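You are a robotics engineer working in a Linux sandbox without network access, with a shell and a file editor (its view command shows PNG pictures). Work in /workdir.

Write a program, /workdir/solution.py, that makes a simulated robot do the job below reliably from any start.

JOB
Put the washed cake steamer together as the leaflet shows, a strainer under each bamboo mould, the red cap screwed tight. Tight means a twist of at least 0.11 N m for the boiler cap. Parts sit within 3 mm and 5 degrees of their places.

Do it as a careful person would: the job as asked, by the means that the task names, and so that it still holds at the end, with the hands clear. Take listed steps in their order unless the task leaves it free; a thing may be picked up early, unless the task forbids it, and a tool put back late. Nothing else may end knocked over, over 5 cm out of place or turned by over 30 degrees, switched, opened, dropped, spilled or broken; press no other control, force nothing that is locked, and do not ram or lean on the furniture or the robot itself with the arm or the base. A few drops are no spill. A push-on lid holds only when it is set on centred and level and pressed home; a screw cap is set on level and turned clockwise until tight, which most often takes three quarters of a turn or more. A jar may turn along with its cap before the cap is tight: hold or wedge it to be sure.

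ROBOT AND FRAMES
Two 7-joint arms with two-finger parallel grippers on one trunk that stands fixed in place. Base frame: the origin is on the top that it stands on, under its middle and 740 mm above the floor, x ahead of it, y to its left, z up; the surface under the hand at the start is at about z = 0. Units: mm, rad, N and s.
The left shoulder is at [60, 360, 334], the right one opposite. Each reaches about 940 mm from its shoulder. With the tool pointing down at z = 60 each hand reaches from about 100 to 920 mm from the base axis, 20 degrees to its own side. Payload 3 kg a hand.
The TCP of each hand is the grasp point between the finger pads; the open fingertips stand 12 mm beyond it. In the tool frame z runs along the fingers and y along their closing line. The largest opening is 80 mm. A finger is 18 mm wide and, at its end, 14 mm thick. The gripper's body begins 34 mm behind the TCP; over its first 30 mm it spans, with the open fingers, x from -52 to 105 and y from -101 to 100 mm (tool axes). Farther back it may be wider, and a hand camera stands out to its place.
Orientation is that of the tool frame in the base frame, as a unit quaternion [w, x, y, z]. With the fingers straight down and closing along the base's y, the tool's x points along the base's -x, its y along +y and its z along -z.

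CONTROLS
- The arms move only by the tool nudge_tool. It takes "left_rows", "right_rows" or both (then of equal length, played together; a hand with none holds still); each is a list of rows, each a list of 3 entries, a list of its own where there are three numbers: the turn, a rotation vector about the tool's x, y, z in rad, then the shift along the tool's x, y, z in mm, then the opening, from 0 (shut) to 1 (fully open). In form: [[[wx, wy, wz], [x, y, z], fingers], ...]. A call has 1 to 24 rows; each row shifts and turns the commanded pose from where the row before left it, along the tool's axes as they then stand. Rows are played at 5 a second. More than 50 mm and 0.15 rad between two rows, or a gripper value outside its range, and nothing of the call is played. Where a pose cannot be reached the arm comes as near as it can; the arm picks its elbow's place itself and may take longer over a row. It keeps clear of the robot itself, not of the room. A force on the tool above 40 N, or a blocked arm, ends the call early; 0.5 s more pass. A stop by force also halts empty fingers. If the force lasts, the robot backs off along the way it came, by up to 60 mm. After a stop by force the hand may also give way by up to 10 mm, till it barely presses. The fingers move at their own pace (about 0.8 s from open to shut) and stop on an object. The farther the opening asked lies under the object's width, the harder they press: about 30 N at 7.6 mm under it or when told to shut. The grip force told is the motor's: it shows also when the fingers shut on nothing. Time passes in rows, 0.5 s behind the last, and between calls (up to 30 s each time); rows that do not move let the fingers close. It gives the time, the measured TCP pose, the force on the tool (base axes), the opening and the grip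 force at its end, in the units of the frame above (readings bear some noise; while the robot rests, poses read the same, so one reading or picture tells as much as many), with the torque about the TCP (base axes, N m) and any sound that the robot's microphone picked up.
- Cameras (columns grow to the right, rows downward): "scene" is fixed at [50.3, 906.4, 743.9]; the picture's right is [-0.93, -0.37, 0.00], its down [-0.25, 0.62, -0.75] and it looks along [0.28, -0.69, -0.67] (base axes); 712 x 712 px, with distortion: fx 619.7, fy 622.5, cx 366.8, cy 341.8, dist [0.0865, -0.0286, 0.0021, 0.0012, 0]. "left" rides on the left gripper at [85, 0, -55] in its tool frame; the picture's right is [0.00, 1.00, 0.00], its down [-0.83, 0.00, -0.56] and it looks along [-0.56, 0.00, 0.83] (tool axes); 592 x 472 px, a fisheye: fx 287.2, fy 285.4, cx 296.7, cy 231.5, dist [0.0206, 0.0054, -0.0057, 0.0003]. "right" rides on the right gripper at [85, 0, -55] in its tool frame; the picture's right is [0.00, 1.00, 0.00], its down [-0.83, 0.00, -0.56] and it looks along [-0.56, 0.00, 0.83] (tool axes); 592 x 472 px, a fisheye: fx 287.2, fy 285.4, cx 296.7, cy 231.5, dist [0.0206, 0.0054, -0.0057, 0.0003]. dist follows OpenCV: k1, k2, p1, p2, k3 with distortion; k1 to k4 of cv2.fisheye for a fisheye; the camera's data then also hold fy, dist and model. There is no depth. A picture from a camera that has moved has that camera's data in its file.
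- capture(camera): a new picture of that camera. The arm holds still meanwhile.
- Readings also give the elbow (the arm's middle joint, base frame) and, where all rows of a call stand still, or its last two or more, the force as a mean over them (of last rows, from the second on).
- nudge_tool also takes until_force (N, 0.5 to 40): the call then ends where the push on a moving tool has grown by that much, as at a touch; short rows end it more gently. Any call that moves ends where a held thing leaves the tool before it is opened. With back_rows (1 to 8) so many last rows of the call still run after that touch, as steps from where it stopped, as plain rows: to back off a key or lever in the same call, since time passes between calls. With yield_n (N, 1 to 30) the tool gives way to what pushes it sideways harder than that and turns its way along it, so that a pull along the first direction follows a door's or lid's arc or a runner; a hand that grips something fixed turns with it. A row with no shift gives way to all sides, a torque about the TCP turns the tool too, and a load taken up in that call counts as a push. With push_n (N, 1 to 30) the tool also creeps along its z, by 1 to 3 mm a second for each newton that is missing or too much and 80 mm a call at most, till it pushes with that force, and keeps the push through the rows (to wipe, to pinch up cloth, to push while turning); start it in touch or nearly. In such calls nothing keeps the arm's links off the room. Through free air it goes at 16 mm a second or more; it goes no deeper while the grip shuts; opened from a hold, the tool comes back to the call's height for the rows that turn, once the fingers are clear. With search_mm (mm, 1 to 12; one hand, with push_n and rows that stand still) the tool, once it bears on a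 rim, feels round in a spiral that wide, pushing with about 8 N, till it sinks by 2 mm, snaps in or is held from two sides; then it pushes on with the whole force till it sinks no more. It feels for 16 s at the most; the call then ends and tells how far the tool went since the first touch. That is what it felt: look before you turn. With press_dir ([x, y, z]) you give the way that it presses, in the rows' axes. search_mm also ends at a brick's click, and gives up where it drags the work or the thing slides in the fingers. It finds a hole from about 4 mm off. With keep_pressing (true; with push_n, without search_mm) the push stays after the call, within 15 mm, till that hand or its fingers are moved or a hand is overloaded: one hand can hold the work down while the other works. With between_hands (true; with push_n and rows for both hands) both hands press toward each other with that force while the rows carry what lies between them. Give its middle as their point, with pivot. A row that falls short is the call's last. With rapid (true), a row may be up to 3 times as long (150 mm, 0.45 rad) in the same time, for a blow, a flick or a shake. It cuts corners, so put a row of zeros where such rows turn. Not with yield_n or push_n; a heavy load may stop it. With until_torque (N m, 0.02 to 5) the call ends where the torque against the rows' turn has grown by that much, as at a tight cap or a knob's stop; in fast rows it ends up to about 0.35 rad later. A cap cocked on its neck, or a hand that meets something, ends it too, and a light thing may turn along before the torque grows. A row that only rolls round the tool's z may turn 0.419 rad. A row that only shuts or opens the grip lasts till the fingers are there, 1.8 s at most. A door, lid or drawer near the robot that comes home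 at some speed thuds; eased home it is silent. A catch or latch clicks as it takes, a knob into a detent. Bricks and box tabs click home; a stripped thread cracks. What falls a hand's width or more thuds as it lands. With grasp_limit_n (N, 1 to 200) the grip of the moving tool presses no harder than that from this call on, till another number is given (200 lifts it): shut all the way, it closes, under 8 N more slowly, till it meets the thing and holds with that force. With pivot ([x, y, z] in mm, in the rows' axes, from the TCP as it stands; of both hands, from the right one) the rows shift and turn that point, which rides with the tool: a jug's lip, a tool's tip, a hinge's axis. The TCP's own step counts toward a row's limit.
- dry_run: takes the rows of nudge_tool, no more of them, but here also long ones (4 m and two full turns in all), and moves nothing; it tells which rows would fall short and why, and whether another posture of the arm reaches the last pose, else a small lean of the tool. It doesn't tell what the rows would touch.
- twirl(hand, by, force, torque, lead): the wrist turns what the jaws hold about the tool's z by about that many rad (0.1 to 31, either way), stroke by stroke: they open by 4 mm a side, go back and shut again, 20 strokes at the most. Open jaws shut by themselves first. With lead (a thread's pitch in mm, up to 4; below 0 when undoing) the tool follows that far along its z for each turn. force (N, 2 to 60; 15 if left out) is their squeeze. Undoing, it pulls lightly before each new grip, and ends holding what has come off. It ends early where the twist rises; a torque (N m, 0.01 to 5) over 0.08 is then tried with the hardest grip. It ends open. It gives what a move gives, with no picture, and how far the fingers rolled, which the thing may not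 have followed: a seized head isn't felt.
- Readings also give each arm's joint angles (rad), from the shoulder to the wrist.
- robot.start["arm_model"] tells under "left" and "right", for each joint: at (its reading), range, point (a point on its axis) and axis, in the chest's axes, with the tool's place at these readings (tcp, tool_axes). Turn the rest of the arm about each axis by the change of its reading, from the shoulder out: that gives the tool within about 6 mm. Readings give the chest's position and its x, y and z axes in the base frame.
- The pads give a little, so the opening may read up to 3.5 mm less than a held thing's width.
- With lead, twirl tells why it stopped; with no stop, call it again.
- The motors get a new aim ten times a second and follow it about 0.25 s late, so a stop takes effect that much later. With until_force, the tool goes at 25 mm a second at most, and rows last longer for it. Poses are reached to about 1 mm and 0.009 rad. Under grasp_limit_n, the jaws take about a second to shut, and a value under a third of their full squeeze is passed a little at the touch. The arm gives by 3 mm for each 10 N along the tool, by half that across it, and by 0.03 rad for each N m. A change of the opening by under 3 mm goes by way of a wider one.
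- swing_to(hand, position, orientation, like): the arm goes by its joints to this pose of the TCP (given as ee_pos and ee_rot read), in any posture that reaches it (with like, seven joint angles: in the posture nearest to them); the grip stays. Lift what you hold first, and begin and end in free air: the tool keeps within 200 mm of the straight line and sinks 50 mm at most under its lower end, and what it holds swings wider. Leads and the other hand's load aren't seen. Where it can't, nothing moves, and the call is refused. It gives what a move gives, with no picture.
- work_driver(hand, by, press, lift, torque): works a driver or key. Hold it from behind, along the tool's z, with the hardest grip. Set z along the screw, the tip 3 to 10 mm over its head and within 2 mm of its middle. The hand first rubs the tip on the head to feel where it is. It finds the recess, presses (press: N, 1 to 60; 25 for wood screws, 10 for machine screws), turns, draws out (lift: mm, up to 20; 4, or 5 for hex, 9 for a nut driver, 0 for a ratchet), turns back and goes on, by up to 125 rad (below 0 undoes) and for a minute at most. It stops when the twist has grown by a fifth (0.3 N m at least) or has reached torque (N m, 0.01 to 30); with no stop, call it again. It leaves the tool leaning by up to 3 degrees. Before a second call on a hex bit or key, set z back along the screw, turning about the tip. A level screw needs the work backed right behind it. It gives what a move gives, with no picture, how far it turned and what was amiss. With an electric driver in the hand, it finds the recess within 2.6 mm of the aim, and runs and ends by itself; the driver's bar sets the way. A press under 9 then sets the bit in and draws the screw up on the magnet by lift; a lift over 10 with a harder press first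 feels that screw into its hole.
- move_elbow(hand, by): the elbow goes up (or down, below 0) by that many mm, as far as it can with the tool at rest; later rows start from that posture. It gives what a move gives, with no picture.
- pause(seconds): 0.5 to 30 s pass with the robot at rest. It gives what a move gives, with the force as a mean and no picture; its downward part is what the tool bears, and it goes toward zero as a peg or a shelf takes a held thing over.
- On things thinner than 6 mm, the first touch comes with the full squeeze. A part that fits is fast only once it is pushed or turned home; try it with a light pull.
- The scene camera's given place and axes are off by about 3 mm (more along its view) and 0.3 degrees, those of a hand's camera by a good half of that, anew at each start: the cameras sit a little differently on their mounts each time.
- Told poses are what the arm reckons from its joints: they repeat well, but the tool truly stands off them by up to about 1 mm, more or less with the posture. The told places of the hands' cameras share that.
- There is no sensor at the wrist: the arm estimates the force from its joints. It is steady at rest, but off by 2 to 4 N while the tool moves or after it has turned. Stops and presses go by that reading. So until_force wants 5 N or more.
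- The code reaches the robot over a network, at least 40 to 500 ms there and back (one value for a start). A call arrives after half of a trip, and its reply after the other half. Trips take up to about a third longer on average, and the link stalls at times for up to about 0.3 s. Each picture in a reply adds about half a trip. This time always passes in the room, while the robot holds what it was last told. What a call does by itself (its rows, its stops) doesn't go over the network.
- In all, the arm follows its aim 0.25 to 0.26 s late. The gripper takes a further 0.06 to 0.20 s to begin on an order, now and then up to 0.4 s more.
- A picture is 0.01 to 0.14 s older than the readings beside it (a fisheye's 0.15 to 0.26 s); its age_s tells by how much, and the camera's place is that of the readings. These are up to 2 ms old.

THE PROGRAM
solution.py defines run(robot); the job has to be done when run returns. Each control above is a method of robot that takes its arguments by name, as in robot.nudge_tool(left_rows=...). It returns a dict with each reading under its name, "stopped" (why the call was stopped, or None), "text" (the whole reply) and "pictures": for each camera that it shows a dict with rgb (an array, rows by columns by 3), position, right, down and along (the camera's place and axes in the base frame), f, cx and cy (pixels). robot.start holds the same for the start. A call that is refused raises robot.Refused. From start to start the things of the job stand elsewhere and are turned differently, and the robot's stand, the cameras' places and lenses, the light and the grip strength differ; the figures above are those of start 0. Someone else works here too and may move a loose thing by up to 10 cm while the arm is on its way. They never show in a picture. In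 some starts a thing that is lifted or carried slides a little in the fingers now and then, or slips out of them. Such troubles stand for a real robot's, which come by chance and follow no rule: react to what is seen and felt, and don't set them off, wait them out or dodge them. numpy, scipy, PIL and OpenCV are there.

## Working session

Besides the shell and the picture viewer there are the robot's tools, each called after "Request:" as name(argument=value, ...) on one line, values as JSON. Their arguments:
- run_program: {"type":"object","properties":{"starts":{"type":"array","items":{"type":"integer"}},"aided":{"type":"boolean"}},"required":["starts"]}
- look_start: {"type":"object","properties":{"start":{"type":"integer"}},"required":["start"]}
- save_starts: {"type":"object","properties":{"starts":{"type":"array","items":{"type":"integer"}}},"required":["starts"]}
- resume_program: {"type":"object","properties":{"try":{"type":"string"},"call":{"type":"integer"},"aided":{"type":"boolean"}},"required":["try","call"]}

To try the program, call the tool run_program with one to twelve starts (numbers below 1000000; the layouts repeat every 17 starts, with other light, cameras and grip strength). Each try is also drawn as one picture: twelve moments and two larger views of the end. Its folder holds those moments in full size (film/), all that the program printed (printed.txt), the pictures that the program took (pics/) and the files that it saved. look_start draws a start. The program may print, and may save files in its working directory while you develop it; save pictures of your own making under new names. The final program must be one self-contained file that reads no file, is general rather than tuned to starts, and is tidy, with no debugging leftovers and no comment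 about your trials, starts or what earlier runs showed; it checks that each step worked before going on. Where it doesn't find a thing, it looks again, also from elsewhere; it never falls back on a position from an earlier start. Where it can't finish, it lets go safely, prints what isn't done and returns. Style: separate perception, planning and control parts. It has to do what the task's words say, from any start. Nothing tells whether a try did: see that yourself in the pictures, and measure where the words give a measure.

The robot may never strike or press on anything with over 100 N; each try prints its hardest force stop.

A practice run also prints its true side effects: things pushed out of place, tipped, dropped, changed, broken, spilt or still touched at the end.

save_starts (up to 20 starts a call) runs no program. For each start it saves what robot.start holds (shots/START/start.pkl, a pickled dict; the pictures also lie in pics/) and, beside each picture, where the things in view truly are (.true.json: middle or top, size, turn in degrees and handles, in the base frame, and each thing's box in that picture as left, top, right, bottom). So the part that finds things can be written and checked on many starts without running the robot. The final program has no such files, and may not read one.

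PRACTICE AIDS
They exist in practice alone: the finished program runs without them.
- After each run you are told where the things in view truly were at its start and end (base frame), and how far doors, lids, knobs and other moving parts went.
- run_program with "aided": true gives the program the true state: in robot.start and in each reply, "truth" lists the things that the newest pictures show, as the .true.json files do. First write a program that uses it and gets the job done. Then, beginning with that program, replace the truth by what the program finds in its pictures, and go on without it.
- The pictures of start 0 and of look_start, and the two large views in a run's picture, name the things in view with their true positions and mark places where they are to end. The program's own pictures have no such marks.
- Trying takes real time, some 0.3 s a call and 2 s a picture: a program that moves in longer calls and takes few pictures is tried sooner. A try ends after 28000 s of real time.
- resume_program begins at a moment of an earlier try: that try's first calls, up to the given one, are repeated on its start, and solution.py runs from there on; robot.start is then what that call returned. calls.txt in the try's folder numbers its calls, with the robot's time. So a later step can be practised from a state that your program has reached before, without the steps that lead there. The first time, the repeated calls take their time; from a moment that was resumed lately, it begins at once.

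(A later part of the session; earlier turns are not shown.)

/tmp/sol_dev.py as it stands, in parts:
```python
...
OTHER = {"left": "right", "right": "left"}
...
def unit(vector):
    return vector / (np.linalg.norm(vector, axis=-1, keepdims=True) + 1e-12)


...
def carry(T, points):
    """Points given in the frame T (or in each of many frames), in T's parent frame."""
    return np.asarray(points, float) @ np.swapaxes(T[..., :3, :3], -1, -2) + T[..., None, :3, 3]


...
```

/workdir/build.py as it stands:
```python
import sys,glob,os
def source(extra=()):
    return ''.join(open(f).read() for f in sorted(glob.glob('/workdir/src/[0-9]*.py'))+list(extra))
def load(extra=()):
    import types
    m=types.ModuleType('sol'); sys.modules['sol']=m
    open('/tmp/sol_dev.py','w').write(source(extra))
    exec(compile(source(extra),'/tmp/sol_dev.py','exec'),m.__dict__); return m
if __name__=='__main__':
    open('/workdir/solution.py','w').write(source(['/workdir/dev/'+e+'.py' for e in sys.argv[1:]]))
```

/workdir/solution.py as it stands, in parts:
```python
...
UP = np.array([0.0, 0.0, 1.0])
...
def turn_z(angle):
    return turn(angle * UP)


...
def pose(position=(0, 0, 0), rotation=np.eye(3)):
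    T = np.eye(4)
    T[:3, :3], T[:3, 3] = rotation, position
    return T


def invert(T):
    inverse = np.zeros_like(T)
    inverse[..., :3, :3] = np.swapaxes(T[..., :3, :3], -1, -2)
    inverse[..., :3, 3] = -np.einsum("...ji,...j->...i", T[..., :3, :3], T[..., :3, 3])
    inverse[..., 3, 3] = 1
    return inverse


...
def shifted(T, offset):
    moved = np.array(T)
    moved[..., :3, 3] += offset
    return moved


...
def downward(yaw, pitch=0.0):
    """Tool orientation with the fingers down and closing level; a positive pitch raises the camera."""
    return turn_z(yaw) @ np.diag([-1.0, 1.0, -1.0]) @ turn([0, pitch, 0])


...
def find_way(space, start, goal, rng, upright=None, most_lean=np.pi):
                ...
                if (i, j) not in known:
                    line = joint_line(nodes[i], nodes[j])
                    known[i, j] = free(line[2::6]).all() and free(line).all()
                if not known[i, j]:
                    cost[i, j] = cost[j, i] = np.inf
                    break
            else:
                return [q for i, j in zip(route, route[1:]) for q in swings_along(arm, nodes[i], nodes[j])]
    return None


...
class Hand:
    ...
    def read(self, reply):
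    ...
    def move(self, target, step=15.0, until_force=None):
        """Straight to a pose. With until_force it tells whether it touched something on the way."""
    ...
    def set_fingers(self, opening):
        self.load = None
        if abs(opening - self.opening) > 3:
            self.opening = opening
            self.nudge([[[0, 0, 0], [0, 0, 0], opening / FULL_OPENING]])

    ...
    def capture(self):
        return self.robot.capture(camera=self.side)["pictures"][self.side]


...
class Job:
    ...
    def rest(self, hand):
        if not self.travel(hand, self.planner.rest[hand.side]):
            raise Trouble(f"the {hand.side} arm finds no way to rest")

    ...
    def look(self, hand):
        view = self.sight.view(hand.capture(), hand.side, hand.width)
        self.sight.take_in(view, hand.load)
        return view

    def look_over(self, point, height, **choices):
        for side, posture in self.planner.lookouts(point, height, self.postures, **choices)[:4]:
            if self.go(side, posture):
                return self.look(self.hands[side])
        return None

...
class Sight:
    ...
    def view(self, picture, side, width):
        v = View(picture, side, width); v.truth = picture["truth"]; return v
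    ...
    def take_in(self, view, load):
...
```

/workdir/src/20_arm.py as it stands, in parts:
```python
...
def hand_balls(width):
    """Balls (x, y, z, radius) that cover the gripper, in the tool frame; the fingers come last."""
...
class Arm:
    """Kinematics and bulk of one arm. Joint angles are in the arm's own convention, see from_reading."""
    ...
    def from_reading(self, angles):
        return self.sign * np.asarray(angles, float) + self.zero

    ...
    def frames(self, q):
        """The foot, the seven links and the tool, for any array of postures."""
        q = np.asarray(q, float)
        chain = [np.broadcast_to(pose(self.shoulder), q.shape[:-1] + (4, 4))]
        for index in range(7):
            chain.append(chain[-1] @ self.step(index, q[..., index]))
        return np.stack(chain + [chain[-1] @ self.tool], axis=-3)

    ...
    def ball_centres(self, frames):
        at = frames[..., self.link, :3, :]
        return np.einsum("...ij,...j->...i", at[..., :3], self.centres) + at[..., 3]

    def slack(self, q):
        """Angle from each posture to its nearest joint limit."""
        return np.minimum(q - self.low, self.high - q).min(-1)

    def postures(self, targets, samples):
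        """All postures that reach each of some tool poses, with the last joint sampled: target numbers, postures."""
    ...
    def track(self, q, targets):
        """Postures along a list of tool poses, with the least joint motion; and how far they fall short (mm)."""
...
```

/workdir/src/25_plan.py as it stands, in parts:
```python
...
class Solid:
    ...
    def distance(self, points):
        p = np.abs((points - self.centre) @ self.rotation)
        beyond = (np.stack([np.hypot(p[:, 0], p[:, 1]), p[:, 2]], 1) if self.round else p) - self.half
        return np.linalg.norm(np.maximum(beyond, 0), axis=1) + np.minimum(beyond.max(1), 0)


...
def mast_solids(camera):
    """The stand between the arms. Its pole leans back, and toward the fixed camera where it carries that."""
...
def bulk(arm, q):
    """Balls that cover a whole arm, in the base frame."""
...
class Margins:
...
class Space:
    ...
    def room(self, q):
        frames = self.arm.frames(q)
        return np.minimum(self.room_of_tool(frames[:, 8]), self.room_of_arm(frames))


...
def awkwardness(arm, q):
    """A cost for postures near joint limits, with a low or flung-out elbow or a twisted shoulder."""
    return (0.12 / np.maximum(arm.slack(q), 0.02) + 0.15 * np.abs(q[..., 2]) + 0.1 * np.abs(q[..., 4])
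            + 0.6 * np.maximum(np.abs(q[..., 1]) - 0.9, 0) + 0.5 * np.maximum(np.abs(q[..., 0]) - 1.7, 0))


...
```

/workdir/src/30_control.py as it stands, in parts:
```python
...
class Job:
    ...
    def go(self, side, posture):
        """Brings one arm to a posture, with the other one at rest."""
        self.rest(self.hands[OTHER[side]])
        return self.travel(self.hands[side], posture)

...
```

```bash
cd /workdir && export OMP_NUM_THREADS=1 OPENBLAS_NUM_THREADS=1 && cat t_feas.py layouts.py && cat > m7.py <<'EOF'
import pickle, numpy as np, build
np.set_printoptions(precision=2,suppress=True,linewidth=200)
S=build.load()
L=pickle.load(open('runs/009_start4/log.pkl','rb'))
st=L[0][3]
arms={s:S.Arm(s,st['arm_model'][s],np.array(st['chest position'])) for s in S.OTHER}
byn={e[0]:e for e in L}
def gaps(n,side):
    r=byn[n][3]; o=S.OTHER[side]
    q=arms[side].from_reading(r[side+'_joint angles']); qo=arms[o].from_reading(r[o+'_joint angles'])
    fr=arms[side].frames(q); T=fr[8]
    hb=S.hand_balls(r[side+'_width']); hc=S.carry(T,hb[:,:3])
    ob=S.bulk(arms[o],qo)
    d=S.cdist(hc,ob[:,:3])-hb[:,3:]-ob[:,3]
    i,j=np.unravel_index(d.argmin(),d.shape)
    print(n,'q',q,'tool',T[:3,3],'x',T[:3,0],'z',T[:3,2])
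    print('   hand-other',d.min(),hb[i],ob[j],arms[o].link[j] if j<len(arms[o].link) else 'hand')
    ac=arms[side].ball_centres(fr)
    d=S.cdist(ac,ob[:,:3])-arms[side].radii[:,None]-ob[:,3]
    i,j=np.unravel_index(d.argmin(),d.shape)
    print('   arm-other',d.min(),arms[side].link[i],ac[i],ob[j],arms[o].link[j] if j<len(arms[o].link) else 'hand')
    own=arms[side].link<=2
    d=S.cdist(hc,ac[own])-hb[:,3:]-arms[side].radii[own]
    i,j=np.unravel_index(d.argmin(),d.shape)
    print('   hand-own',d.min(),hb[i],ac[own][j])
    ms=S.mast_solids(np.array(st['pictures']['scene']['position']))
    print('   arm-mast',[round((m.distance(ac)-arms[side].radii).min()) for m in ms])
for n in (104,111,116,176): gaps(n,'right')
print(byn[116][3]['text'])
for n in range(420,440):
    if n in byn and 'left_ee_pos' in byn[n][3]: gaps(n,'left')
EOF
python3 m7.py; sed -n '/#420 /,$p' runs/009_start4/printed.txt | cut -c1-250
```

```text
import build,pickle,time,sys,numpy as np
from layouts import layout
S=build.load(); globals().update({k:v for k,v in S.__dict__.items() if not k.startswith('__')})
KINDS={'boiler cap':CAP,'nozzle plate':PLATE,'steam strainer':STRAINER,'bamboo mould':MOULD}
def scene_of(s):
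    sc=Scene(); sc.fixed_camera=np.array(pickle.load(open(f'shots/{s}/start.pkl','rb'))['pictures']['scene']['position'])
    for t in layout(s):
        c=t['centre']; y=np.radians(t['yaw']); f=t['foot_top_z'][0]
        if t['name'] in KINDS: sc.things.append(Thing(KINDS[t['name']],pose([c[0],c[1],f],turn_z(y))))
        elif 'boiler' in t['name']: sc.boiler=pose([c[0],c[1],0],turn_z(y))
        elif 'leaflet' in t['name']: sc.leaflet=pose([c[0],c[1],0],turn_z(y+np.pi/2))@pose([-96.5,0,0])
        elif 'tray' in t['name']: sc.trays.append(pose([c[0],c[1],0],turn_z(y+np.pi/2)))
    by=sc.boiler[1,3]
    if len(sc.trays)<2: sc.trays.append(pose([350,by+320,0]))
    sc.walls=[pose([0,by-560,0],turn_z(-np.pi/2)),pose([790,0,0])]
    return sc
st=pickle.load(open('shots/4/start.pkl','rb'))
arms={h:Arm(h,st['arm_model'][h],np.array(st['chest position'])) for h in('left','right')}
if __name__=='__main__':
  for s in (map(int,sys.argv[1:]) if sys.argv[1:] else range(17)):
    sc=scene_of(s); P=Planner(sc,arms); out=[]; t00=time.time()
    plate=sc.boiler@pose(PLATE_SEAT)
    seats=[(CAP,sc.boiler@pose(CAP_SEAT)),(PLATE,plate)]+[(k,plate@pose([n[0],n[1],11.5])) for k in(STRAINER,MOULD) for n in NOZZLES]
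    for kind,seat in seats:
        if not sc.loose(kind): continue
        th=sc.loose(kind)[0]; t0=time.time()
        w=P.pick(th,seat,P.rest); t1=time.time()-t0
        if w is None: r='NONE'
        else:
            g=invert(th.pose)@w.poses[2]; r='%s p%d a%d h%d c%.1f'%(w.side[0],round(np.degrees(np.arcsin(g[2,0]))),np.hypot(*g[:2,3]).round(),g[2,3]-kind.grip,w.cost)
            way=find_way(P.space(w.side,opening_for(kind),TRAVEL),P.rest[w.side],w.posture,P.rng)
            pl=min(P.places(w.side,th,g,seat,[0,np.pi] if kind is PLATE else YAWS),key=lambda a:a.cost+0.3*effort(a.posture,w.posture))
            way2=find_way(P.space(w.side,2*kind.radius,TRAVEL,th,g),w.posture,pl.posture,P.rng,invert(g)[:3,2],0.4 if kind is PLATE else 0.8)
            r+=' w%s/%s'%(way and len(way),way2 and len(way2))
        out.append('%s(%d,%d) %s [%.0f+%.0f]'%(kind.name[0],*th.pose[:2,3],r,t1,time.time()-t0-t1))
        th.pose=seat; th.fitted=True
    print(s,'%.0fs'%(time.time()-t00),' | '.join(out),flush=True)
import json,glob,numpy as np
def layout(s):
    out=[]
    for f in sorted(glob.glob(f'/workdir/shots/{s}/pics/*.true.json')):
        for t in json.load(open(f))['things']:
            if not any(o['name']==t['name'] and np.allclose(o['centre'],t['centre'],atol=3) for o in out): out.append(t)
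    return out
if __name__=='__main__':
    import pickle
    for s in range(17):
        L=layout(s); st=pickle.load(open(f'shots/{s}/start.pkl','rb'))
        def f(n,y=False): return ' '.join('(%d,%d%s%s)'%(t['centre'][0],t['centre'][1],'' if t['foot_top_z'][0] else '_',' y%d'%t['yaw'] if y else '') for t in L if n in t['name'])
        print(s,'B',f('steamer boiler'),'L',f('leaflet',1),'P',f('plate',1),'C',f('cap'),'\n   S',f('strainer'),'M',f('bamboo'),'\n   T',f('tray',1),'| hands',st['left_ee_pos'],st['right_ee_pos'],'scene',np.round(st['pictures']['scene']['position']), st['chest position'], st['arm_model']['left']['point'][0])
104 q [ 0.74  0.13  0.03 -1.79  0.2   1.4   1.15] tool [377.66  12.15 366.24] x [-0.79 -0.33  0.52] z [-0.49 -0.2  -0.85]
   hand-other 196.75302588361848 [   0.   88. -108.   16.] [409.54 298.22 654.52  56.  ] hand
   arm-other 145.03294777739046 5 [375.75  55.45 600.33] [409.54 298.22 654.52  56.  ] hand
   hand-own 350.3159465713455 [103.   -6.  -67.    8.5] [  77.12 -344.11  517.51]
   arm-mast [211, 230, 240, 360, 242, 216, 198, 232, 199, 165]
111 q [ 1.14  0.87  0.15 -1.48  0.61  2.31  2.06] tool [215.25 349.2   81.21] x [-0.76  0.38  0.53] z [-0.47  0.23 -0.85]
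   hand-other 37.430315548185874 [103.   -6.  -67.    8.5] [ 60.09 370.   194.    60.  ] 1
   arm-other 45.173982523698754 5 [209.76 284.1  310.14] [ 58.57 290.01 334.    58.  ] 2
   hand-own 488.1872286059554 [   0.  -88. -108.   16.] [ 118.75 -231.95  453.86]
   arm-mast [211, 230, 240, 498, 212, 109, 95, 209, 96, 80]
116 q [ 1.23  0.94  0.05 -1.44  0.73  2.31  1.98] tool [216.61 348.92  42.42] x [-0.76  0.38  0.53] z [-0.47  0.23 -0.85]
   hand-other 39.581071532690956 [103.   -6.  -67.    8.5] [ 59.9 360.  144.   60. ] 1
   arm-other 48.931443458218126 5 [195.16 257.96 320.71] [ 58.57 290.01 334.    58.  ] 2
   hand-own 494.0948995585511 [   0.  -88. -108.   16.] [ 110.5  -219.55  443.26]
   arm-mast [211, 230, 240, 512, 180, 88, 87, 177, 77, 75]
176 q [ 1.12  0.95  0.18 -1.45  0.6   2.37  2.02] tool [215.43 349.56  40.41] x [-0.76  0.37  0.53] z [-0.47  0.24 -0.85]
   hand-other 38.317235134791105 [103.   -6.  -67.    8.5] [ 59.9 360.  144.   60. ] 1
   arm-other 54.95941969381903 5 [197.84 250.02 317.1 ] [ 57.45 290.04 334.    58.  ] 2
   hand-own 495.81301227407425 [   0.  -88. -108.   16.] [ 125.28 -224.58  441.76]
   arm-mast [211, 230, 240, 516, 195, 109, 105, 192, 98, 92]
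time: 270.9
left_ee_pos: [380.1, 360.3, 600.1]
left_ee_rot: [-0.246, 0.0, 0.969, -0.001]
left_wrist_force: [1.8, -0.4, -2.0]
left_ft_torque: [0.1, -0.05, -0.05]
left_width: 54.5
left_gripper_force: 0.0
left_joint angles: [0.019, -0.302, -0.016, 1.655, 0.0, 2.288, 0.003]
left_elbow: [45.0, 362.1, 660.1]
right_ee_pos: [216.0, 349.2, 42.5]
right_ee_rot: [-0.267, 0.22, 0.936, 0.063]
right_wrist_force: [-0.1, -0.1, 0.0]
right_ft_torque: [0.0, 0.01, 0.0]
right_width: 44.9
right_gripper_force: 0.1
right_joint angles: [1.225, 0.939, 0.047, 1.435, 0.728, 0.827, 1.194]
right_elbow: [159.0, -73.0, 454.1]
right hand out of reach, approached as far as the arm can: row 1 (row 1: the arm would meet the robot's body; short by 4.0 mm and 0.0 rad)
right joints allow a turn about the tool's z of: [0.524, 0.0]
chest position: [-0.1, 0.0, 334.0]
chest axes: [[1.0, 0.0, 0.0], [0.0, 1.0, 0.0], [0.0, 0.0, 1.0]]
421 q [-0.48 -0.02  0.69 -2.81 -1.37  3.39 -1.05] tool [394.86 564.31 156.78] x [ 0.35 -0.92 -0.18] z [ 0.32  0.3  -0.9 ]
   hand-other 760.0827848961835 [103.    6.  -67.    8.5] [  58.22 -290.02  334.     58.  ] 2
   arm-other 472.79977791873864 2 [ 27.45 297.98 334.  ] [  58.22 -290.02  334.     58.  ] 2
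   hand-own 158.58891006071585 [   0.   88. -108.   16.] [ 80.76 399.87 254.  ]
   arm-mast [211, 230, 240, 464, 235, 209, 234, 244, 223, 259]
427 q [-1.03  0.48  1.   -2.88 -1.13  2.57 -0.46] tool [290.02 436.29  21.32] x [-0.69 -0.68  0.25] z [-0.26 -0.1  -0.96]
   hand-other 651.9684720085863 [103.   -6.  -67.    8.5] [  58.22 -290.02  334.     58.  ] 2
   arm-other 410.32161825960145 3 [210.1  180.49 569.36] [  43.88 -301.94  660.42   54.  ] 3
   hand-own 103.79786483810094 [103.    6.  -67.    8.5] [ 59.9 360.   94. ]
   arm-mast [211, 230, 240, 483, 247, 223, 212, 247, 241, 231]
428 q [-1.63  1.03  1.34 -2.93 -0.93  1.73  0.12] tool [180.36 413.92  81.23] x [-0.69 -0.06  0.72] z [-0.72 -0.06 -0.7 ]
   hand-other 601.4523873589118 [ 10.5 -91.  -44.   10. ] [  58.22 -290.02  334.     58.  ] 2
   arm-other 241.54666437835368 3 [108.06  46.26 431.09] [  58.22 -290.02  334.     58.  ] 2
   hand-own 22.124022015537207 [103.   -6.  -67.    8.5] [104.83 357.43 254.  ]
   arm-mast [211, 230, 240, 474, 160, 86, 85, 160, 88, 100]
431 q [-1.63  1.03  1.34 -2.93 -0.93  1.73  0.12] tool [179.48 413.33  80.78] x [-0.69 -0.05  0.72] z [-0.72 -0.06 -0.7 ]
   hand-other 600.8325485463018 [ 10.5 -91.  -44.   10. ] [  58.22 -290.02  334.     58.  ] 2
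   arm-other 241.6159264980713 3 [107.29  46.3  431.6 ] [  58.22 -290.02  334.     58.  ] 2
   hand-own 21.717324023634134 [103.   -6.  -67.    8.5] [104.82 357.34 254.  ]
   arm-mast [211, 230, 240, 473, 160, 85, 84, 160, 87, 99]
432 q [-1.88  0.88  1.81 -2.99 -0.57  1.68 -0.05] tool [180.49 414.21 150.36] x [-0.7  -0.06  0.72] z [-0.71 -0.06 -0.7 ]
   hand-other 582.7681359005963 [ 10.5 -91.  -44.   10. ] [  58.22 -290.02  334.     58.  ] 2
   arm-other 292.4018009881708 3 [ 67.39  76.07 505.78] [  35.03 -315.58  410.38   58.  ] 2
   hand-own 12.988091335490992 [ 96.   -6.  -57.    8.5] [102.75 346.26 254.  ]
   arm-mast [211, 230, 240, 412, 215, 74, 52, 216, 82, 61]
  #420 swing_to REFUSED it found no way there; nothing moved
another way is needed: it found no way there; nothing moved
  #421 t691 take/go swing l dq0.474 [395.1, 564.1, 157.0] w44.7 F[2.6, -4.0, -2.4] 
  #422 swing_to REFUSED it found no way there; nothing moved
another way is needed: it found no way there; nothing moved
  #423 swing_to REFUSED it found no way there; nothing moved
another way is needed: it found no way there; nothing moved
  #424 swing_to REFUSED it found no way there; nothing moved
another way is needed: it found no way there; nothing moved
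  #425 swing_to REFUSED it found no way there; nothing moved
another way is needed: it found no way there; nothing moved
  #426 swing_to REFUSED it found no way there; nothing moved
another way is needed: it found no way there; nothing moved
  #427 t697 take/go swing l dq0.046 [290.8, 436.3, 21.4] w44.7 F[6.6, -0.3, 8.7] 
  #428 t699 take/go swing l dq0.058 [179.9, 413.8, 81.0] w44.7 F[1.2, 1.7, -2.4] 
  #429 t0 run/take captu l  
    MOVED strainer [175. 413.   4.] -> [118.0, 396.0, 14.0] 0
    at steam strainer [118.0, 396.0, 14.0] -78.0 0 [4.0, 23.0]
no way to grip the strainer
  #430 t0 run/recover captu l  
  #431 t702 run/recover nudge l 1 rows  [179.9, 413.7, 80.8] w56.5 F[1.3, 0.9, -2.4] 
  #432 t704 run/recover nudge l 5 rows  [180.3, 414.1, 150.2] w56.5 F[1.9, 2.9, -4.0] 
  #433 t0 run/recover captu l  
  #434 swing_to REFUSED it found no way there; nothing moved
another way is needed: it found no way there; nothing moved
  #435 swing_to REFUSED it found no way there; nothing moved
another way is needed: it found no way there; nothing moved
  #436 swing_to REFUSED it found no way there; nothing moved
another way is needed: it found no way there; nothing moved
  #437 swing_to REFUSED it found no way there; nothing moved
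another way is needed: it found no way there; nothing moved
  #438 swing_to REFUSED it found no way there; nothing moved
another way is needed: it found no way there; nothing moved
  #439 swing_to REFUSED it found no way there; nothing moved
another way is needed: it found no way there; nothing moved
Traceback (most recent call last):
  File "solution.py", line 997, in run
    self.put(self.take(thing, self.seat(step)), step)
             ~~~~~~~~~^^^^^^^^^^^^^^^^^^^^^^^^
  File "solution.py", line 929, in take
    raise Trouble(f"no way to grip the {thing.kind.name}")
<run_path>.Trouble: no way to grip the strainer

During handling of the above exception, another exception occurred:

Traceback (most recent call last):
  File "solution.py", line 1118, in run
    try: _run(Spy(robot))
         ~~~~^^^^^^^^^^^^
  File "solution.py", line 1018, in run
    Job(robot).run()
    ~~~~~~~~~~~~~~^^
  File "solution.py", line 1002, in run
    self.recover()
    ~~~~~~~~~~~~^^
  File "solution.py", line 1014, in recover
    self.look_over([320, y], 370, yaws=[0])
    ~~~~~~~~~~~~~~^^^^^^^^^^^^^^^^^^^^^^^^^
  File "solution.py", line 874, in look_over
    if self.go(side, posture):
       ~~~~~~~^^^^^^^^^^^^^^^
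  File "solution.py", line 862, in go
    self.rest(self.hands[OTHER[side]])
    ~~~~~~~~~^^^^^^^^^^^^^^^^^^^^^^^^^
  File "solution.py", line 858, in rest
    raise Trouble(f"the {hand.side} arm finds no way to rest")
<run_path>.Trouble: the left arm finds no way to rest
```

```bash
cd /workdir && sed -n '100,118p' runs/009_start4/calls.txt | cut -c1-330; echo ...; tail -32 runs/009_start4/calls.txt | cut -c1-330; python3 layouts.py | cut -c1-220
```

```text
100 251.7 s nudge_tool
101 253.4 s nudge_tool
102 255.1 s nudge_tool
103 255.4 s capture
104 258.7 s swing_to
105 265.6 s swing_to
106 265.9 s capture
107 267.2 s nudge_tool
108 268.6 s nudge_tool
109 269.9 s nudge_tool
110 270.9 s nudge_tool
111 272.3 s nudge_tool
112 272.6 s capture
113 274.2 s nudge_tool
114 276.4 s nudge_tool
115 276.7 s capture
116 278.7 s swing_to
117 280.7 s swing_to
118 281.2 s capture
...
320 638.6 s capture
321 640.3 s swing_to
322 644.5 s swing_to
323 645.5 s swing_to
324 646.5 s swing_to
325 647.6 s swing_to
326 648.6 s swing_to
327 649.6 s swing_to
328 651.2 s swing_to
329 651.4 s capture
330 653.0 s nudge_tool
331 654.6 s nudge_tool
332 655.0 s capture
333 656.1 s nudge_tool
334 659.3 s nudge_tool
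335 660.5 s nudge_tool
336 662.1 s nudge_tool
337 662.4 s capture
338 665.1 s nudge_tool
339 667.2 s swing_to
340 669.4 s swing_to
341 672.2 s swing_to
342 674.2 s swing_to
343 681.1 s swing_to
344 691.0 s swing_to
345 696.6 s swing_to
346 698.7 s swing_to
347 699.0 s capture
348 700.4 s capture
349 701.7 s nudge_tool
350 704.0 s nudge_tool
351 704.3 s capture
0 B (335,25_) L (653,35_ y-94) P (415,401 y-165) C (178,-85_) 
   S (195,354) (222,593_) (363,208) M (486,-223) (348,-402) (273,-397) (246,-196) 
   T (355,-295_ y-90) | hands [558.5, 43.2, 360.7] [392.8, -398.6, 285.1] scene [ 50. 906. 744.] [-0.1, -0.0, 334.1] [60.0, 360.0, 0.0]
1 B (335,25_) L (670,46_ y-87) P (406,365 y-72) C (485,-55_) 
   S (205,404) (166,125_) (139,21_) (491,137_) M (242,-303) (389,-435) (489,72_) (305,-414) 
   T (348,-306_ y-89) | hands [665.6, 44.7, 305.4] [417.6, -309.5, 353.1] scene [ -31.  -13. 1079.] [0.2, 0.1, 333.8] [60.0, 360.0, 0.0]
2 B (335,-75_) L (670,-87_ y-91) P (409,249 y177) C (201,-175_) 
   S (228,209) (149,-24_) (154,35_) M (447,-533) (385,-438) (144,-100_) (238,-417) 
   T (339,-406_ y-87) | hands [482.0, -49.5, 378.3] [329.4, -426.1, 326.2] scene [115. 666. 772.] [-0.1, -0.1, 334.0] [60.0, 360.0, 0.0]
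3 B (335,25_) L (645,72_ y-89) P (348,392 y173) C (407,-422) 
   S (180,117_) (268,285) (450,228) (280,560_) M (346,-200) (493,-387) (169,-43_) (303,-345) 
   T (355,-295_ y-90) | hands [483.7, 41.6, 375.2] [437.2, -426.3, 347.3] scene [ -65.  -70. 1171.] [-0.0, -0.0, 333.9] [60.0, 360.0, 0.0]
4 B (335,25_) L (638,30_ y-89) P (376,348 y-171) C (327,-268) 
   S (300,206) (216,349) (175,413) (189,-57_) M (282,-437) (395,-383) (379,-177) (199,-234) 
   T (326,-307_ y-93) | hands [570.7, 5.4, 280.7] [331.8, -353.9, 363.7] scene [ -36.  -62. 1100.] [-0.1, 0.0, 334.0] [60.0, 360.0, 0.0]
5 B (335,25_) L (670,45_ y-91) P (411,352 y-90) C (309,-319) 
   S (189,464) (203,368) (212,262) (154,6_) M (475,4_) (467,-412) (323,-228) (204,-257) 
   T (323,-320_ y-94) | hands [670.2, 151.4, 272.7] [454.4, -363.2, 330.8] scene [150. 856. 667.] [-0.1, 0.1, 333.9] [60.0, 360.0, 0.0]
6 B (335,25_) L (657,-24_ y-85) P (420,345 y-90) C (202,-247) 
   S (316,552_) (152,115_) (196,372) (282,397) M (491,-33_) (275,-355) (460,-269) (384,-382) 
   T (355,-295_ y-90) | hands [564.2, 24.2, 283.0] [481.1, -358.2, 339.4] scene [-98.   8. 892.] [0.1, 0.1, 333.9] [60.0, 360.0, 0.0]
7 B (335,-175_) L (660,-149_ y-94) P (420,145 y-90) C (470,-240_) 
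   S (115,143_) (297,136) (217,46) (506,-107_) M (311,-509) (445,-417) (139,-165_) (416,-642) 
   T (341,-527_ y-89) (355,145_ y-90) | hands [591.0, -28.9, 282.3] [404.3, -448.4, 371.9] scene [-156.  229.  962.] [0.1, -0.1, 333.9] [60.0, 360.0, 0.0]
8 B (335,25_) L (662,18_ y-91) P (420,345 y-90) C (254,-203) 
   S (308,426) (255,338) (486,84_) M (479,-293) (483,-414) (323,-311) (319,-416) 
   T (337,-300_ y-94) | hands [484.7, -9.3, 346.0] [373.6, -417.0, 329.4] scene [ 38. 816. 575.] [0.1, 0.1, 333.9] [60.0, 360.0, 0.0]
9 B (335,-75_) L (660,-96_ y-94) P (420,245 y-90) C (160,-113_) 
   S (240,110) (95,-17_) (499,-98_) (176,-32_) M (210,-279) (473,-425) (474,-174_) (332,-485) 
   T (328,-405_ y-89) | hands [586.7, -47.1, 280.1] [438.1, -511.4, 370.7] scene [ -51.   -9. 1078.] [-0.1, -0.0, 334.0] [60.0, 360.0, 0.0]
10 B (335,25_) L (651,2_ y-91) P (418,309 y179) C (246,-409) 
   S (129,180_) (413,427) (240,261) M (232,-191) (451,-422) (496,-63_) (199,-273) 
   T (337,-302_ y-95) | hands [566.6, 14.7, 323.3] [432.0, -380.5, 332.0] scene [   8.  -33. 1144.] [-0.1, -0.0, 334.0] [60.0, 360.0, 0.0]
11 B (335,-175_) L (661,-166_ y-94) P (412,140 y-91) C (353,-644) 
   S (344,3) (244,350_) (117,-173_) (226,186) M (404,-442) (433,-640) (248,-446) (196,-564) 
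   T (340,-526_ y-94) (347,141_ y-91) | hands [558.8, -77.4, 328.7] [451.9, -489.5, 344.8] scene [ -20.   64. 1140.] [-0.2, -0.0, 334.1] [60.0, 360.0, 0.0]
12 B (335,-175_) L (655,-159_ y-94) P (412,193 y-7) C (194,-451) 
   S (128,155_) (423,66) (203,-193_) (124,-104_) M (427,-385) (410,-515) (333,-386) (219,-365) 
   T (335,-497_ y-90) | hands [551.1, -96.5, 346.6] [402.0, -458.7, 341.9] scene [198. 604. 702.] [-0.1, -0.1, 334.0] [60.0, 360.0, 0.0]
13 B (335,-175_) L (658,-176_ y-91) P (403,180 y109) C (150,-99_) 
   S (232,359_) (494,28) (217,-105_) (317,11) M (392,-588) (476,-290_) (258,-441) (211,-580) 
   T (319,-517_ y-98) (355,145_ y-90) | hands [483.4, -47.9, 360.7] [371.8, -559.6, 300.4] scene [-869. 2211. 1323.] [-0.1, 0.0, 333.9] [60.0, 360.0, 0.0]
14 B (335,25_) L (659,42_ y-86) P (414,369 y-74) C (422,-407) 
   S (226,442) (214,384) (195,242) M (497,-193) (236,-370) (406,-275) (497,-407) 
   T (347,-291_ y-91) | hands [539.0, -9.6, 278.4] [373.9, -308.6, 321.9] scene [-116.  -69. 1135.] [0.1, 0.0, 334.0] [60.0, 360.0, 0.0]
15 B (335,25_) L (658,62_ y-87) P (410,337 y-90) C (204,-275) 
   S (241,225) (278,360) (221,401) (156,130_) M (482,32_) (318,-371) (390,-210) (478,-271) 
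   T (345,337_ y-90) (350,-288_ y-90) | hands [591.0, 165.9, 294.2] [561.8, -393.8, 376.2] scene [  63. -112. 1109.] [0.1, -0.2, 333.8] [60.0, 360.0, 0.0]
16 B (335,-175_) L (675,-201_ y-89) P (420,145 y-90) C (136,-489_) 
   S (386,282) (176,-233_) (121,245_) (171,-143_) M (189,-555) (463,-467) (480,-292_) (375,-572) 
   T (356,-516_ y-102) (355,145_ y-90) | hands [557.8, -45.8, 340.8] [453.2, -478.3, 367.4] scene [ -27.  -30. 1126.] [0.0, 0.0, 334.0] [60.0, 360.0, 0.0]
```

```bash
cd /workdir && mkdir -p probes && cat > dev/probe1.py <<'EOF'


def rows_of(poses, opening=0.6):
    return [[Rotation.from_matrix(c[:3, :3]).as_rotvec().tolist(), c[:3, 3].tolist(), opening] for c in (invert(a) @ b for a, b in zip(poses, poses[1:]))]
def run(robot):
    import pickle, time
    np.set_printoptions(precision=1, suppress=True, linewidth=200)
    job = Job(robot); sc = job.scene
    sc.walls = [pose([0, -535, 0], turn_z(-np.pi / 2)), pose([790, 0, 0])]
    L, R = job.hands["left"], job.hands["right"]
    for hand in job.hands.values():
        hand.set_fingers(48); hand.move(shifted(hand.pose, 70 * UP))
    out = []
    def probe(hand, centre, bearing, z, yaw, pitch, solids_gap):
        d = np.array([np.cos(bearing), np.sin(bearing), 0]); Rm = downward(yaw, pitch)
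        hb = hand_balls(48)
        rs = np.arange(330, 40, -2.0)
        Ts = np.array([pose(np.append(centre, z) + r * d, Rm) for r in rs])
        g = np.array([solids_gap(carry(T, hb[:, :3]), hb[:, 3]) for T in Ts])
        if g.min() > 60: return
        r0 = rs[np.argmax(g < 85)]
        poses = [pose(np.append(centre, z) + (r0 - 5 * k) * d, Rm) for k in range(21)]
        start = [hand.aim, shifted(pose(np.append(centre, 330) + (r0 + 80) * d, Rm), 0), shifted(poses[0], 60 * d)]
        t0 = time.time()
        try: rep = robot.dry_run(**{hand.side + "_rows": rows_of(start + poses)})
        except robot.Refused as e: print("refused", e); return
        out.append((hand.side, centre, bearing, z, yaw, pitch, np.array(poses), rep["text"], hand.posture, job.hands[OTHER[hand.side]].posture))
        print(hand.side, centre, "b%.0f z%d yaw%.0f p%.0f" % (np.degrees(bearing), z, np.degrees(yaw), np.degrees(pitch)), "%.1fs" % (time.time() - t0), rep["text"][:260].replace("\n", " | "))
    def gap_to(balls):
        return lambda c, r: (cdist(c, balls[:, :3]) - r[:, None] - balls[:, 3]).min()
    mast = mast_solids(sc.fixed_camera)
    gap_mast = lambda c, r: min((m.distance(c) - r).min() for m in mast)
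    try:
        job.rest(L); job.look_over([330, 100], 400, sides=["right"], yaws=[0.6])
        foot = gap_to(bulk(L.arm, L.posture)[:16])
        for z in (20, 90, 200):
            for yaw in np.radians([-45, 45, 135]):
                for pitch in (0, 0.5):
                    probe(R, np.array([60, 360.0]), np.radians(-45), z, yaw, pitch, foot)
        for z in (20, 120):
            for yaw in np.radians([0, 90, 180]):
                for pitch in (0, 0.5):
                    probe(R, np.array([0, 0.0]), np.radians(0), z, yaw, pitch, gap_mast)
        job.rest(R); job.look_over([400, 360], 400, sides=["left"], yaws=[0])
        for z in (20, 90):
            for yaw in np.radians([0, 90, 180, -90]):
                for pitch in (0, 0.5):
                    probe(L, np.array([60, 360.0]), np.radians(0), z, yaw, pitch, foot)
    finally:
        pickle.dump(out, open("probe.pkl", "wb"))
EOF
python3 build.py aided probe1 && sed -i 's/self.sight.view(hand.capture(), hand.side, hand.width)/self.sight.view(hand.capture(), hand.side, hand.width)/' solution.py && python3 - <<'EOF'
s=open('/workdir/solution.py').read()
s=s.replace('''        view = self.sight.view(hand.capture(), hand.side, hand.width)
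        self.sight.take_in(view, hand.load)
        return view''','        return None')
open('/workdir/solution.py','w').write(s)
EOF
```

```text
(no output)
```

Request:
run_program(starts=[4], aided=true)

```text
start 4: the program ran to its end; ended at 32 s after 54 calls; force stops 0; side effects: none; picture: runs/010_start4/film.png
truly, at the start (base frame, mm): nozzle plate middle [376.0, 348.0, 26.0], turned -171.0 degrees; steam strainer middle [300.0, 206.0, 14.0], turned -138.0 degrees; bamboo mould middle [282.0, -437.0, 42.0], turned -7.0 degrees; steam strainer middle [216.0, 349.0, 14.0], turned -34.0 degrees; bamboo mould middle [395.0, -383.0, 42.0], turned -115.0 degrees; steam strainer middle [175.0, 413.0, 14.0], turned -78.0 degrees; bamboo mould middle [379.0, -177.0, 42.0], turned 155.0 degrees; steam strainer middle [189.0, -57.0, 10.0], turned 23.0 degrees; bamboo mould middle [199.0, -234.0, 42.0], turned 174.0 degrees; boiler cap middle [327.0, -268.0, 13.0], turned 167.0 degrees; steamer leaflet middle [638.0, 30.0, 133.0], turned -89.0 degrees; steamer boiler middle [335.0, 25.0, 57.0], turned -90.0 degrees; mould tray middle [326.0, -307.0, 7.0], turned -93.0 degrees
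truly, at the end (base frame, mm): nozzle plate middle [376.0, 348.0, 26.0], turned -171.0 degrees; steam strainer middle [300.0, 206.0, 14.0], turned -138.0 degrees; bamboo mould middle [282.0, -437.0, 42.0], turned -7.0 degrees; steam strainer middle [216.0, 349.0, 14.0], turned -34.0 degrees; bamboo mould middle [395.0, -383.0, 42.0], turned -115.0 degrees; steam strainer middle [175.0, 413.0, 14.0], turned -78.0 degrees; bamboo mould middle [379.0, -177.0, 42.0], turned 155.0 degrees; steam strainer middle [189.0, -57.0, 10.0], turned 23.0 degrees; bamboo mould middle [199.0, -234.0, 42.0], turned 174.0 degrees; boiler cap middle [327.0, -268.0, 13.0], turned 167.0 degrees; nozzle tray middle [336.0, 350.0, 7.0], turned -86.0 degrees; steamer leaflet middle [638.0, 30.0, 133.0], turned -89.0 degrees; steamer boiler middle [335.0, 25.0, 57.0], turned -90.0 degrees
er); short by 7.0 mm and 0.0 rad; no clear posture reaches the last pose from here)
left [ 60. 360.] b0 z20 yaw-90 p29 1.3s left hand would fall short: row 14, 15, 16, 17, 18, 19, 20, 21, 22, 23 (row 14: the arm would meet the robot's body; short by 3.0 mm and 0.0 rad; no clear posture reaches the last pose from here)
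left [ 60. 360.] b0 z90 yaw0 p0 1.2s left hand would fall short: row 4, 5, 6, 7, 8, 9, 10, 11, 12, 13, 14, 15, 16, 17, 18, 19, 20, 21, 22, 23 (row 4: joint 4 at its end (1 is at the shoulder); short by 5.0 mm and 0.0 rad; no clear posture reaches the last pose from here; it does with the tool tur
left [ 60. 360.] b0 z90 yaw0 p29 1.1s left hand would fall short: row 14, 15, 16, 17, 18, 19, 20, 21, 22, 23 (row 14: the arm would meet the robot's body; short by 4.0 mm and 0.0 rad; no clear posture reaches the last pose from here)
left [ 60. 360.] b0 z90 yaw90 p0 2.4s left hand would fall short: row 3, 4, 5, 6, 7, 8, 9, 10, 11, 12, 13, 14, 15, 16, 17, 18, 19, 20, 21, 22, 23 (row 3: joint 4 at its end (1 is at the shoulder); short by 6.0 mm and 0.0 rad; no clear posture reaches the last pose from here)
left [ 60. 360.] b0 z90 yaw90 p29 1.5s left hand would fall short: row 7, 8, 9, 10, 11, 12, 13, 14, 15, 16, 17, 18, 19, 20, 21, 22, 23 (row 7: joint 4 at its end (1 is at the shoulder); short by 7.0 mm and 0.0 rad; no clear posture reaches the last pose from here)
left [ 60. 360.] b0 z90 yaw180 p0 1.8s left hand would fall short: row 2, 3, 4, 5, 6, 7, 8, 9, 10, 11, 12, 13, 14, 15, 16, 17, 18, 19, 20, 21, 22, 23 (row 2: joint 2, 7 at its end (1 is at the shoulder); short by 235.0 mm and 0.035 rad; no clear posture reaches the last pose from here)
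left [ 60. 360.] b0 z90 yaw180 p29 2.0s left hand would fall short: row 1, 2, 3, 4, 5, 6, 7, 8, 9, 10, 11, 12, 13, 14, 15, 16, 17, 18, 19, 20, 21, 22, 23 (row 1: the arm would meet the robot's body; short by 6.0 mm and 0.279 rad; no clear posture reaches the last pose from here)
left [ 60. 360.] b0 z90 yaw-90 p0 1.6s left hand would fall short: row 3, 4, 5, 6, 7, 8, 9, 10, 11, 12, 13, 14, 15, 16, 17, 18, 19, 20, 21, 22, 23 (row 3: joint 4 at its end (1 is at the shoulder); short by 7.0 mm and 0.0 rad; no clear posture reaches the last pose from here)
left [ 60. 360.] b0 z90 yaw-90 p29 1.5s left hand would fall short: row 5, 7, 8, 9, 10, 11, 12, 13, 14, 15, 16, 17, 18, 19, 20, 21, 22, 23 (row 5: the arm would meet the robot's body; short by 4.0 mm and 0.0 rad; no clear posture reaches the last pose from here)
```

```bash
cd /workdir && export OMP_NUM_THREADS=1 OPENBLAS_NUM_THREADS=1 && cat > m8.py <<'EOF'
import pickle, numpy as np, build, re,sys
np.set_printoptions(precision=0,suppress=True,linewidth=200)
S=build.load()
st=pickle.load(open('shots/4/start.pkl','rb'))
arms={s:S.Arm(s,st['arm_model'][s],np.array(st['chest position'])) for s in S.OTHER}
mast=S.mast_solids(np.array(st['pictures']['scene']['position']))
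hb=S.hand_balls(48)
for side,c,b,z,yaw,p,poses,text,q,qo in pickle.load(open(sys.argv[1],'rb')):
    m=re.search(r'\(row (\d+): ([^;]*); short by ([\d.]+)',text)
    head='%s %s z%d yaw%d p%d'%(side[0],c,z,round(np.degrees(yaw)),round(np.degrees(p)))
    if not m: print(head,'all ok'); continue
    row=int(m[1]); 
    if row<=3: print(head,'early',row,m[2]); continue
    T=poses[row-3].copy(); T[:3,3]+=S.unit(poses[0,:3,3]-poses[1,:3,3])*float(m[3])
    hc=S.carry(T,hb[:,:3])
    ql=qo if side=='right' else q
    ob=S.bulk(arms['left'],ql)[:6]
    d=S.cdist(hc,ob[:,:3])-hb[:,3:]-ob[:,3]; i,j=np.unravel_index(d.argmin(),d.shape)
    dm=np.array([mm.distance(hc)-hb[:,3] for mm in mast]); k,l=np.unravel_index(dm.argmin(),dm.shape)
    print(head,m[2][:22],'| tcp',T[:3,3],'r%.0f'%np.linalg.norm(T[:2,3]-c),'foot gap %.0f'%d.min() if c[0] else 'mast gap %.0f solid %d'%(dm.min(),k),hb[i if c[0] else l],hc[i if c[0] else l], 'rr%.0f'%np.linalg.norm(hc[i if c[0] else l,:2]-c))
EOF
python3 m8.py runs/010_start4/probe.pkl; grep -o "it does with.*\|another posture.*" runs/010_start4/printed.txt | sort | uniq -c | head
```

```text
r [ 60. 360.] z20 yaw-45 p0 the arm would meet the | tcp [211. 209.  20.] r214 foot gap 41 [103.  -6. -67.   8.] [134. 277.  87.] rr111
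r [ 60. 360.] z20 yaw-45 p29 the arm would meet the | tcp [179. 241.  20.] r168 foot gap 43 [ 96.  -6. -57.   8.] [134. 277. 116.] rr111
r [ 60. 360.] z20 yaw45 p0 the arm would meet the | tcp [207. 213.  20.] r208 foot gap 40 [ 10.  91. -44.  10.] [135. 270.  64.] rr117
r [ 60. 360.] z20 yaw45 p29 the arm would meet the | tcp [204. 216.  20.] r203 foot gap 35 [ 10.  91. -44.  10.] [148. 289.  64.] rr113
r [ 60. 360.] z20 yaw135 p0 the arm would meet the | tcp [171. 249.  20.] r157 foot gap 40 [-46.  10. -50.   7.] [131. 274.  70.] rr111
r [ 60. 360.] z20 yaw135 p29 the arm would meet the | tcp [219. 201.  20.] r225 foot gap 73 [-46.  10. -77.   7.] [157. 248.  66.] rr148
r [ 60. 360.] z90 yaw-45 p0 the arm would meet the | tcp [206. 214.  90.] r207 foot gap 51 [103.  -6. -67.   8.] [129. 282. 157.] rr104
r [ 60. 360.] z90 yaw-45 p29 the arm would meet the | tcp [154. 266.  90.] r133 foot gap 49 [ 96.  -6. -57.   8.] [110. 302. 186.] rr76
r [ 60. 360.] z90 yaw45 p0 the arm would meet the | tcp [205. 215.  90.] r205 foot gap 49 [ 10.  91. -44.  10.] [133. 272. 134.] rr114
r [ 60. 360.] z90 yaw45 p29 the arm would meet the | tcp [204. 216.  90.] r203 foot gap 47 [ 10.  91. -44.  10.] [148. 289. 134.] rr113
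r [ 60. 360.] z90 yaw135 p0 the arm would meet the | tcp [171. 249.  90.] r157 foot gap 52 [-46.  10. -50.   7.] [131. 274. 140.] rr111
r [ 60. 360.] z90 yaw135 p29 early 3 the arm would meet the other arm
r [ 60. 360.] z200 yaw-45 p0 all ok
r [ 60. 360.] z200 yaw-45 p29 the arm would meet the | tcp [170. 250. 200.] r156 foot gap 117 [  2. -31.   5.   7.] [145. 231. 197.] rr155
r [ 60. 360.] z200 yaw45 p0 the arm would meet the | tcp [193. 227. 200.] r188 foot gap 107 [ 10.  91. -44.  10.] [121. 284. 244.] rr98
r [ 60. 360.] z200 yaw45 p29 all ok
r [ 60. 360.] z200 yaw135 p0 the arm would meet the | tcp [167. 253. 200.] r152 foot gap 114 [-2. 31.  5.  7.] [144. 232. 195.] rr153
r [ 60. 360.] z200 yaw135 p29 the arm would meet the | tcp [237. 183. 200.] r250 foot gap 157 [-46.  10. -50.   7.] [184. 222. 222.] rr186
r [0. 0.] z20 yaw0 p0 all ok
r [0. 0.] z20 yaw0 p29 all ok
r [0. 0.] z20 yaw90 p0 all ok
r [0. 0.] z20 yaw90 p29 all ok
r [0. 0.] z20 yaw180 p0 all ok
r [0. 0.] z20 yaw180 p29 the arm would meet the | tcp [150.   0.  20.] r150 mast gap 5 solid 2 [  0.   0. -86.  31.] [109.   0.  95.] rr109
r [0. 0.] z120 yaw0 p0 all ok
r [0. 0.] z120 yaw0 p29 all ok
r [0. 0.] z120 yaw90 p0 all ok
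r [0. 0.] z120 yaw90 p29 all ok
r [0. 0.] z120 yaw180 p0 all ok
r [0. 0.] z120 yaw180 p29 the arm would meet the | tcp [128.   0. 120.] r128 mast gap 27 solid 2 [-46. -10. -50.   7.] [ 64.  10. 142.] rr64
l [ 60. 360.] z20 yaw0 p0 joint 4, 6 at its end  | tcp [272. 360.  20.] r212 foot gap 39 [103.  -6. -67.   8.] [169. 354.  87.] rr109
l [ 60. 360.] z20 yaw0 p29 the arm would meet the | tcp [225. 360.  20.] r165 foot gap 40 [ 96.  -6. -57.   8.] [168. 354. 116.] rr108
l [ 60. 360.] z20 yaw90 p0 the arm would meet the | tcp [262. 360.  20.] r202 foot gap 35 [-10.  91. -44.  10.] [171. 370.  64.] rr111
l [ 60. 360.] z20 yaw90 p29 the arm would meet the | tcp [261. 360.  20.] r201 foot gap 34 [ 10.  91. -44.  10.] [170. 372.  64.] rr111
l [ 60. 360.] z20 yaw180 p0 early 2 joint 2, 7 at its end (1 is at the shoulder)
l [ 60. 360.] z20 yaw180 p29 early 1 the arm would meet the robot's body
l [ 60. 360.] z20 yaw-90 p0 joint 4, 6 at its end  | tcp [271. 360.  20.] r211 foot gap 43 [-10. -91. -44.  10.] [180. 350.  64.] rr120
l [ 60. 360.] z20 yaw-90 p29 the arm would meet the | tcp [262. 360.  20.] r202 foot gap 35 [ 10. -91. -44.  10.] [171. 348.  64.] rr112
l [ 60. 360.] z90 yaw0 p0 joint 4 at its end (1  | tcp [314. 360.  90.] r254 foot gap 93 [103.  -6. -67.   8.] [211. 354. 157.] rr151
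l [ 60. 360.] z90 yaw0 p29 the arm would meet the | tcp [219. 360.  90.] r159 foot gap 67 [ 96.  -6. -57.   8.] [162. 354. 186.] rr102
l [ 60. 360.] z90 yaw90 p0 early 3 joint 4 at its end (1 is at the shoulder)
l [ 60. 360.] z90 yaw90 p29 joint 4 at its end (1  | tcp [291. 360.  90.] r231 foot gap 74 [ 10.  91. -44.  10.] [200. 372. 134.] rr141
l [ 60. 360.] z90 yaw180 p0 early 2 joint 2, 7 at its end (1 is at the shoulder)
l [ 60. 360.] z90 yaw180 p29 early 1 the arm would meet the robot's body
l [ 60. 360.] z90 yaw-90 p0 early 3 joint 4 at its end (1 is at the shoulder)
l [ 60. 360.] z90 yaw-90 p29 the arm would meet the | tcp [298. 360.  90.] r238 foot gap 81 [ 10. -91. -44.  10.] [207. 348. 134.] rr147
      1 it does with the tool tur
      1 it does with the tool turned by [-0.157, 0.157, 0.122] rad about the base axes)
      1 it does with the tool turned by [-0.192, 0.192, 0.0] rad about the base axes)
      1 it does with the tool turned by [0.0, 0.262, 0.0] rad about the base axes)
      1 it does with the tool turned by [0.0, 0.524, 0.0] rad about
      1 it does with the tool turned by [0.0, 0.524, 0.0] rad about 
      2 it does with the tool turned by [0.227, 0.0, 0.122] rad about the base axes)
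      1 it does with the tool turned by [0.3
      1 it does with the tool turned by [0.367, 0.367, 0.0] rad
```

```bash
cd /workdir && cat > dev/probe2.py <<'EOF'


def run(robot):
    import pickle, time, re
    np.set_printoptions(precision=1, suppress=True, linewidth=200)
    job = Job(robot); sc = job.scene
    sc.walls = [pose([0, -535, 0], turn_z(-np.pi / 2)), pose([790, 0, 0])]
    L, R = job.hands["left"], job.hands["right"]
    for hand in job.hands.values():
        hand.set_fingers(48); hand.move(shifted(hand.pose, 70 * UP))
    out = []; rng = np.random.default_rng(1); t00 = time.time()
    def rows_of(poses):
        return [[Rotation.from_matrix(c[:3, :3]).as_rotvec().tolist(), c[:3, 3].tolist(), 0.6] for c in (invert(a) @ b for a, b in zip(poses, poses[1:]))]
    try:
        for trial in range(110):
            hand = (L, R, L, R)[trial // 14 % 4] if trial < 56 else (R if trial < 90 else L)
            own = trial < 56 and hand is L
            base = np.array([60, 360.0 if (own or hand is R) else -360.0])
            space = job.planner.space(hand.side, 48, Margins(30, 30, 30))
            for _ in range(200):
                b = rng.uniform(-1.2, 0.9) if own else rng.uniform(-1.1, 0.0) * np.sign(base[1])
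                d = np.array([np.cos(b), np.sin(b), 0])
                T = pose(np.append(base, rng.uniform(160, 330)) + (rng.uniform(290, 360)) * d, downward(rng.uniform(-np.pi, np.pi), rng.uniform(-0.5, 0.8)))
                _, q = hand.arm.postures(T[None], 30)
                if not len(q): continue
                q = q[(space.room(q) > 0) & (hand.arm.slack(q) > 0.2)]
                if not len(q): continue
                q = q[np.argmin(awkwardness(hand.arm, q) + rng.random(len(q)) * 0.5)]
                path, short = hand.arm.track(q, [shifted(T, -d * s) for s in np.arange(10, 150, 10)])
                if short < 1 and min((m.distance(bulk(hand.arm, p)[:, :3]) - bulk(hand.arm, p)[:, 3]).min() for p in path[::3] for m in mast_solids(sc.fixed_camera)) > 30: break
            try:
                if not job.go(hand.side, q): print("no way"); continue
                T = hand.aim
                poses = [shifted(T, -d * s) for s in np.arange(0, 241, 10)]
                text = robot.dry_run(**{hand.side + "_rows": rows_of(poses)})["text"]
                m = re.search(r"\(row (\d+): ([^;]*); short by ([\d.]+)", text)
                if not m or "meet" not in m[2]: print(trial, "skip", m and m[2]); continue
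                rep = robot.nudge_tool(**{hand.side + "_rows": rows_of(poses[:int(m[1]) + 1])}); hand.read(rep); hand.aim = hand.pose
                why = [l for l in rep["text"].split("\n") if "reach" in l or "stopped" in l]
                out.append((hand.side, hand.posture, job.hands[OTHER[hand.side]].posture, why, m[2], q, T, d))
                print(trial, hand.side, hand.pose[:3, 3], why)
                hand.move(T, 20)
            except Trouble as e: print("trouble", e)
    finally:
        pickle.dump(out, open("probe.pkl", "wb"))
EOF
python3 build.py aided probe2
```

```text
(no output)
```

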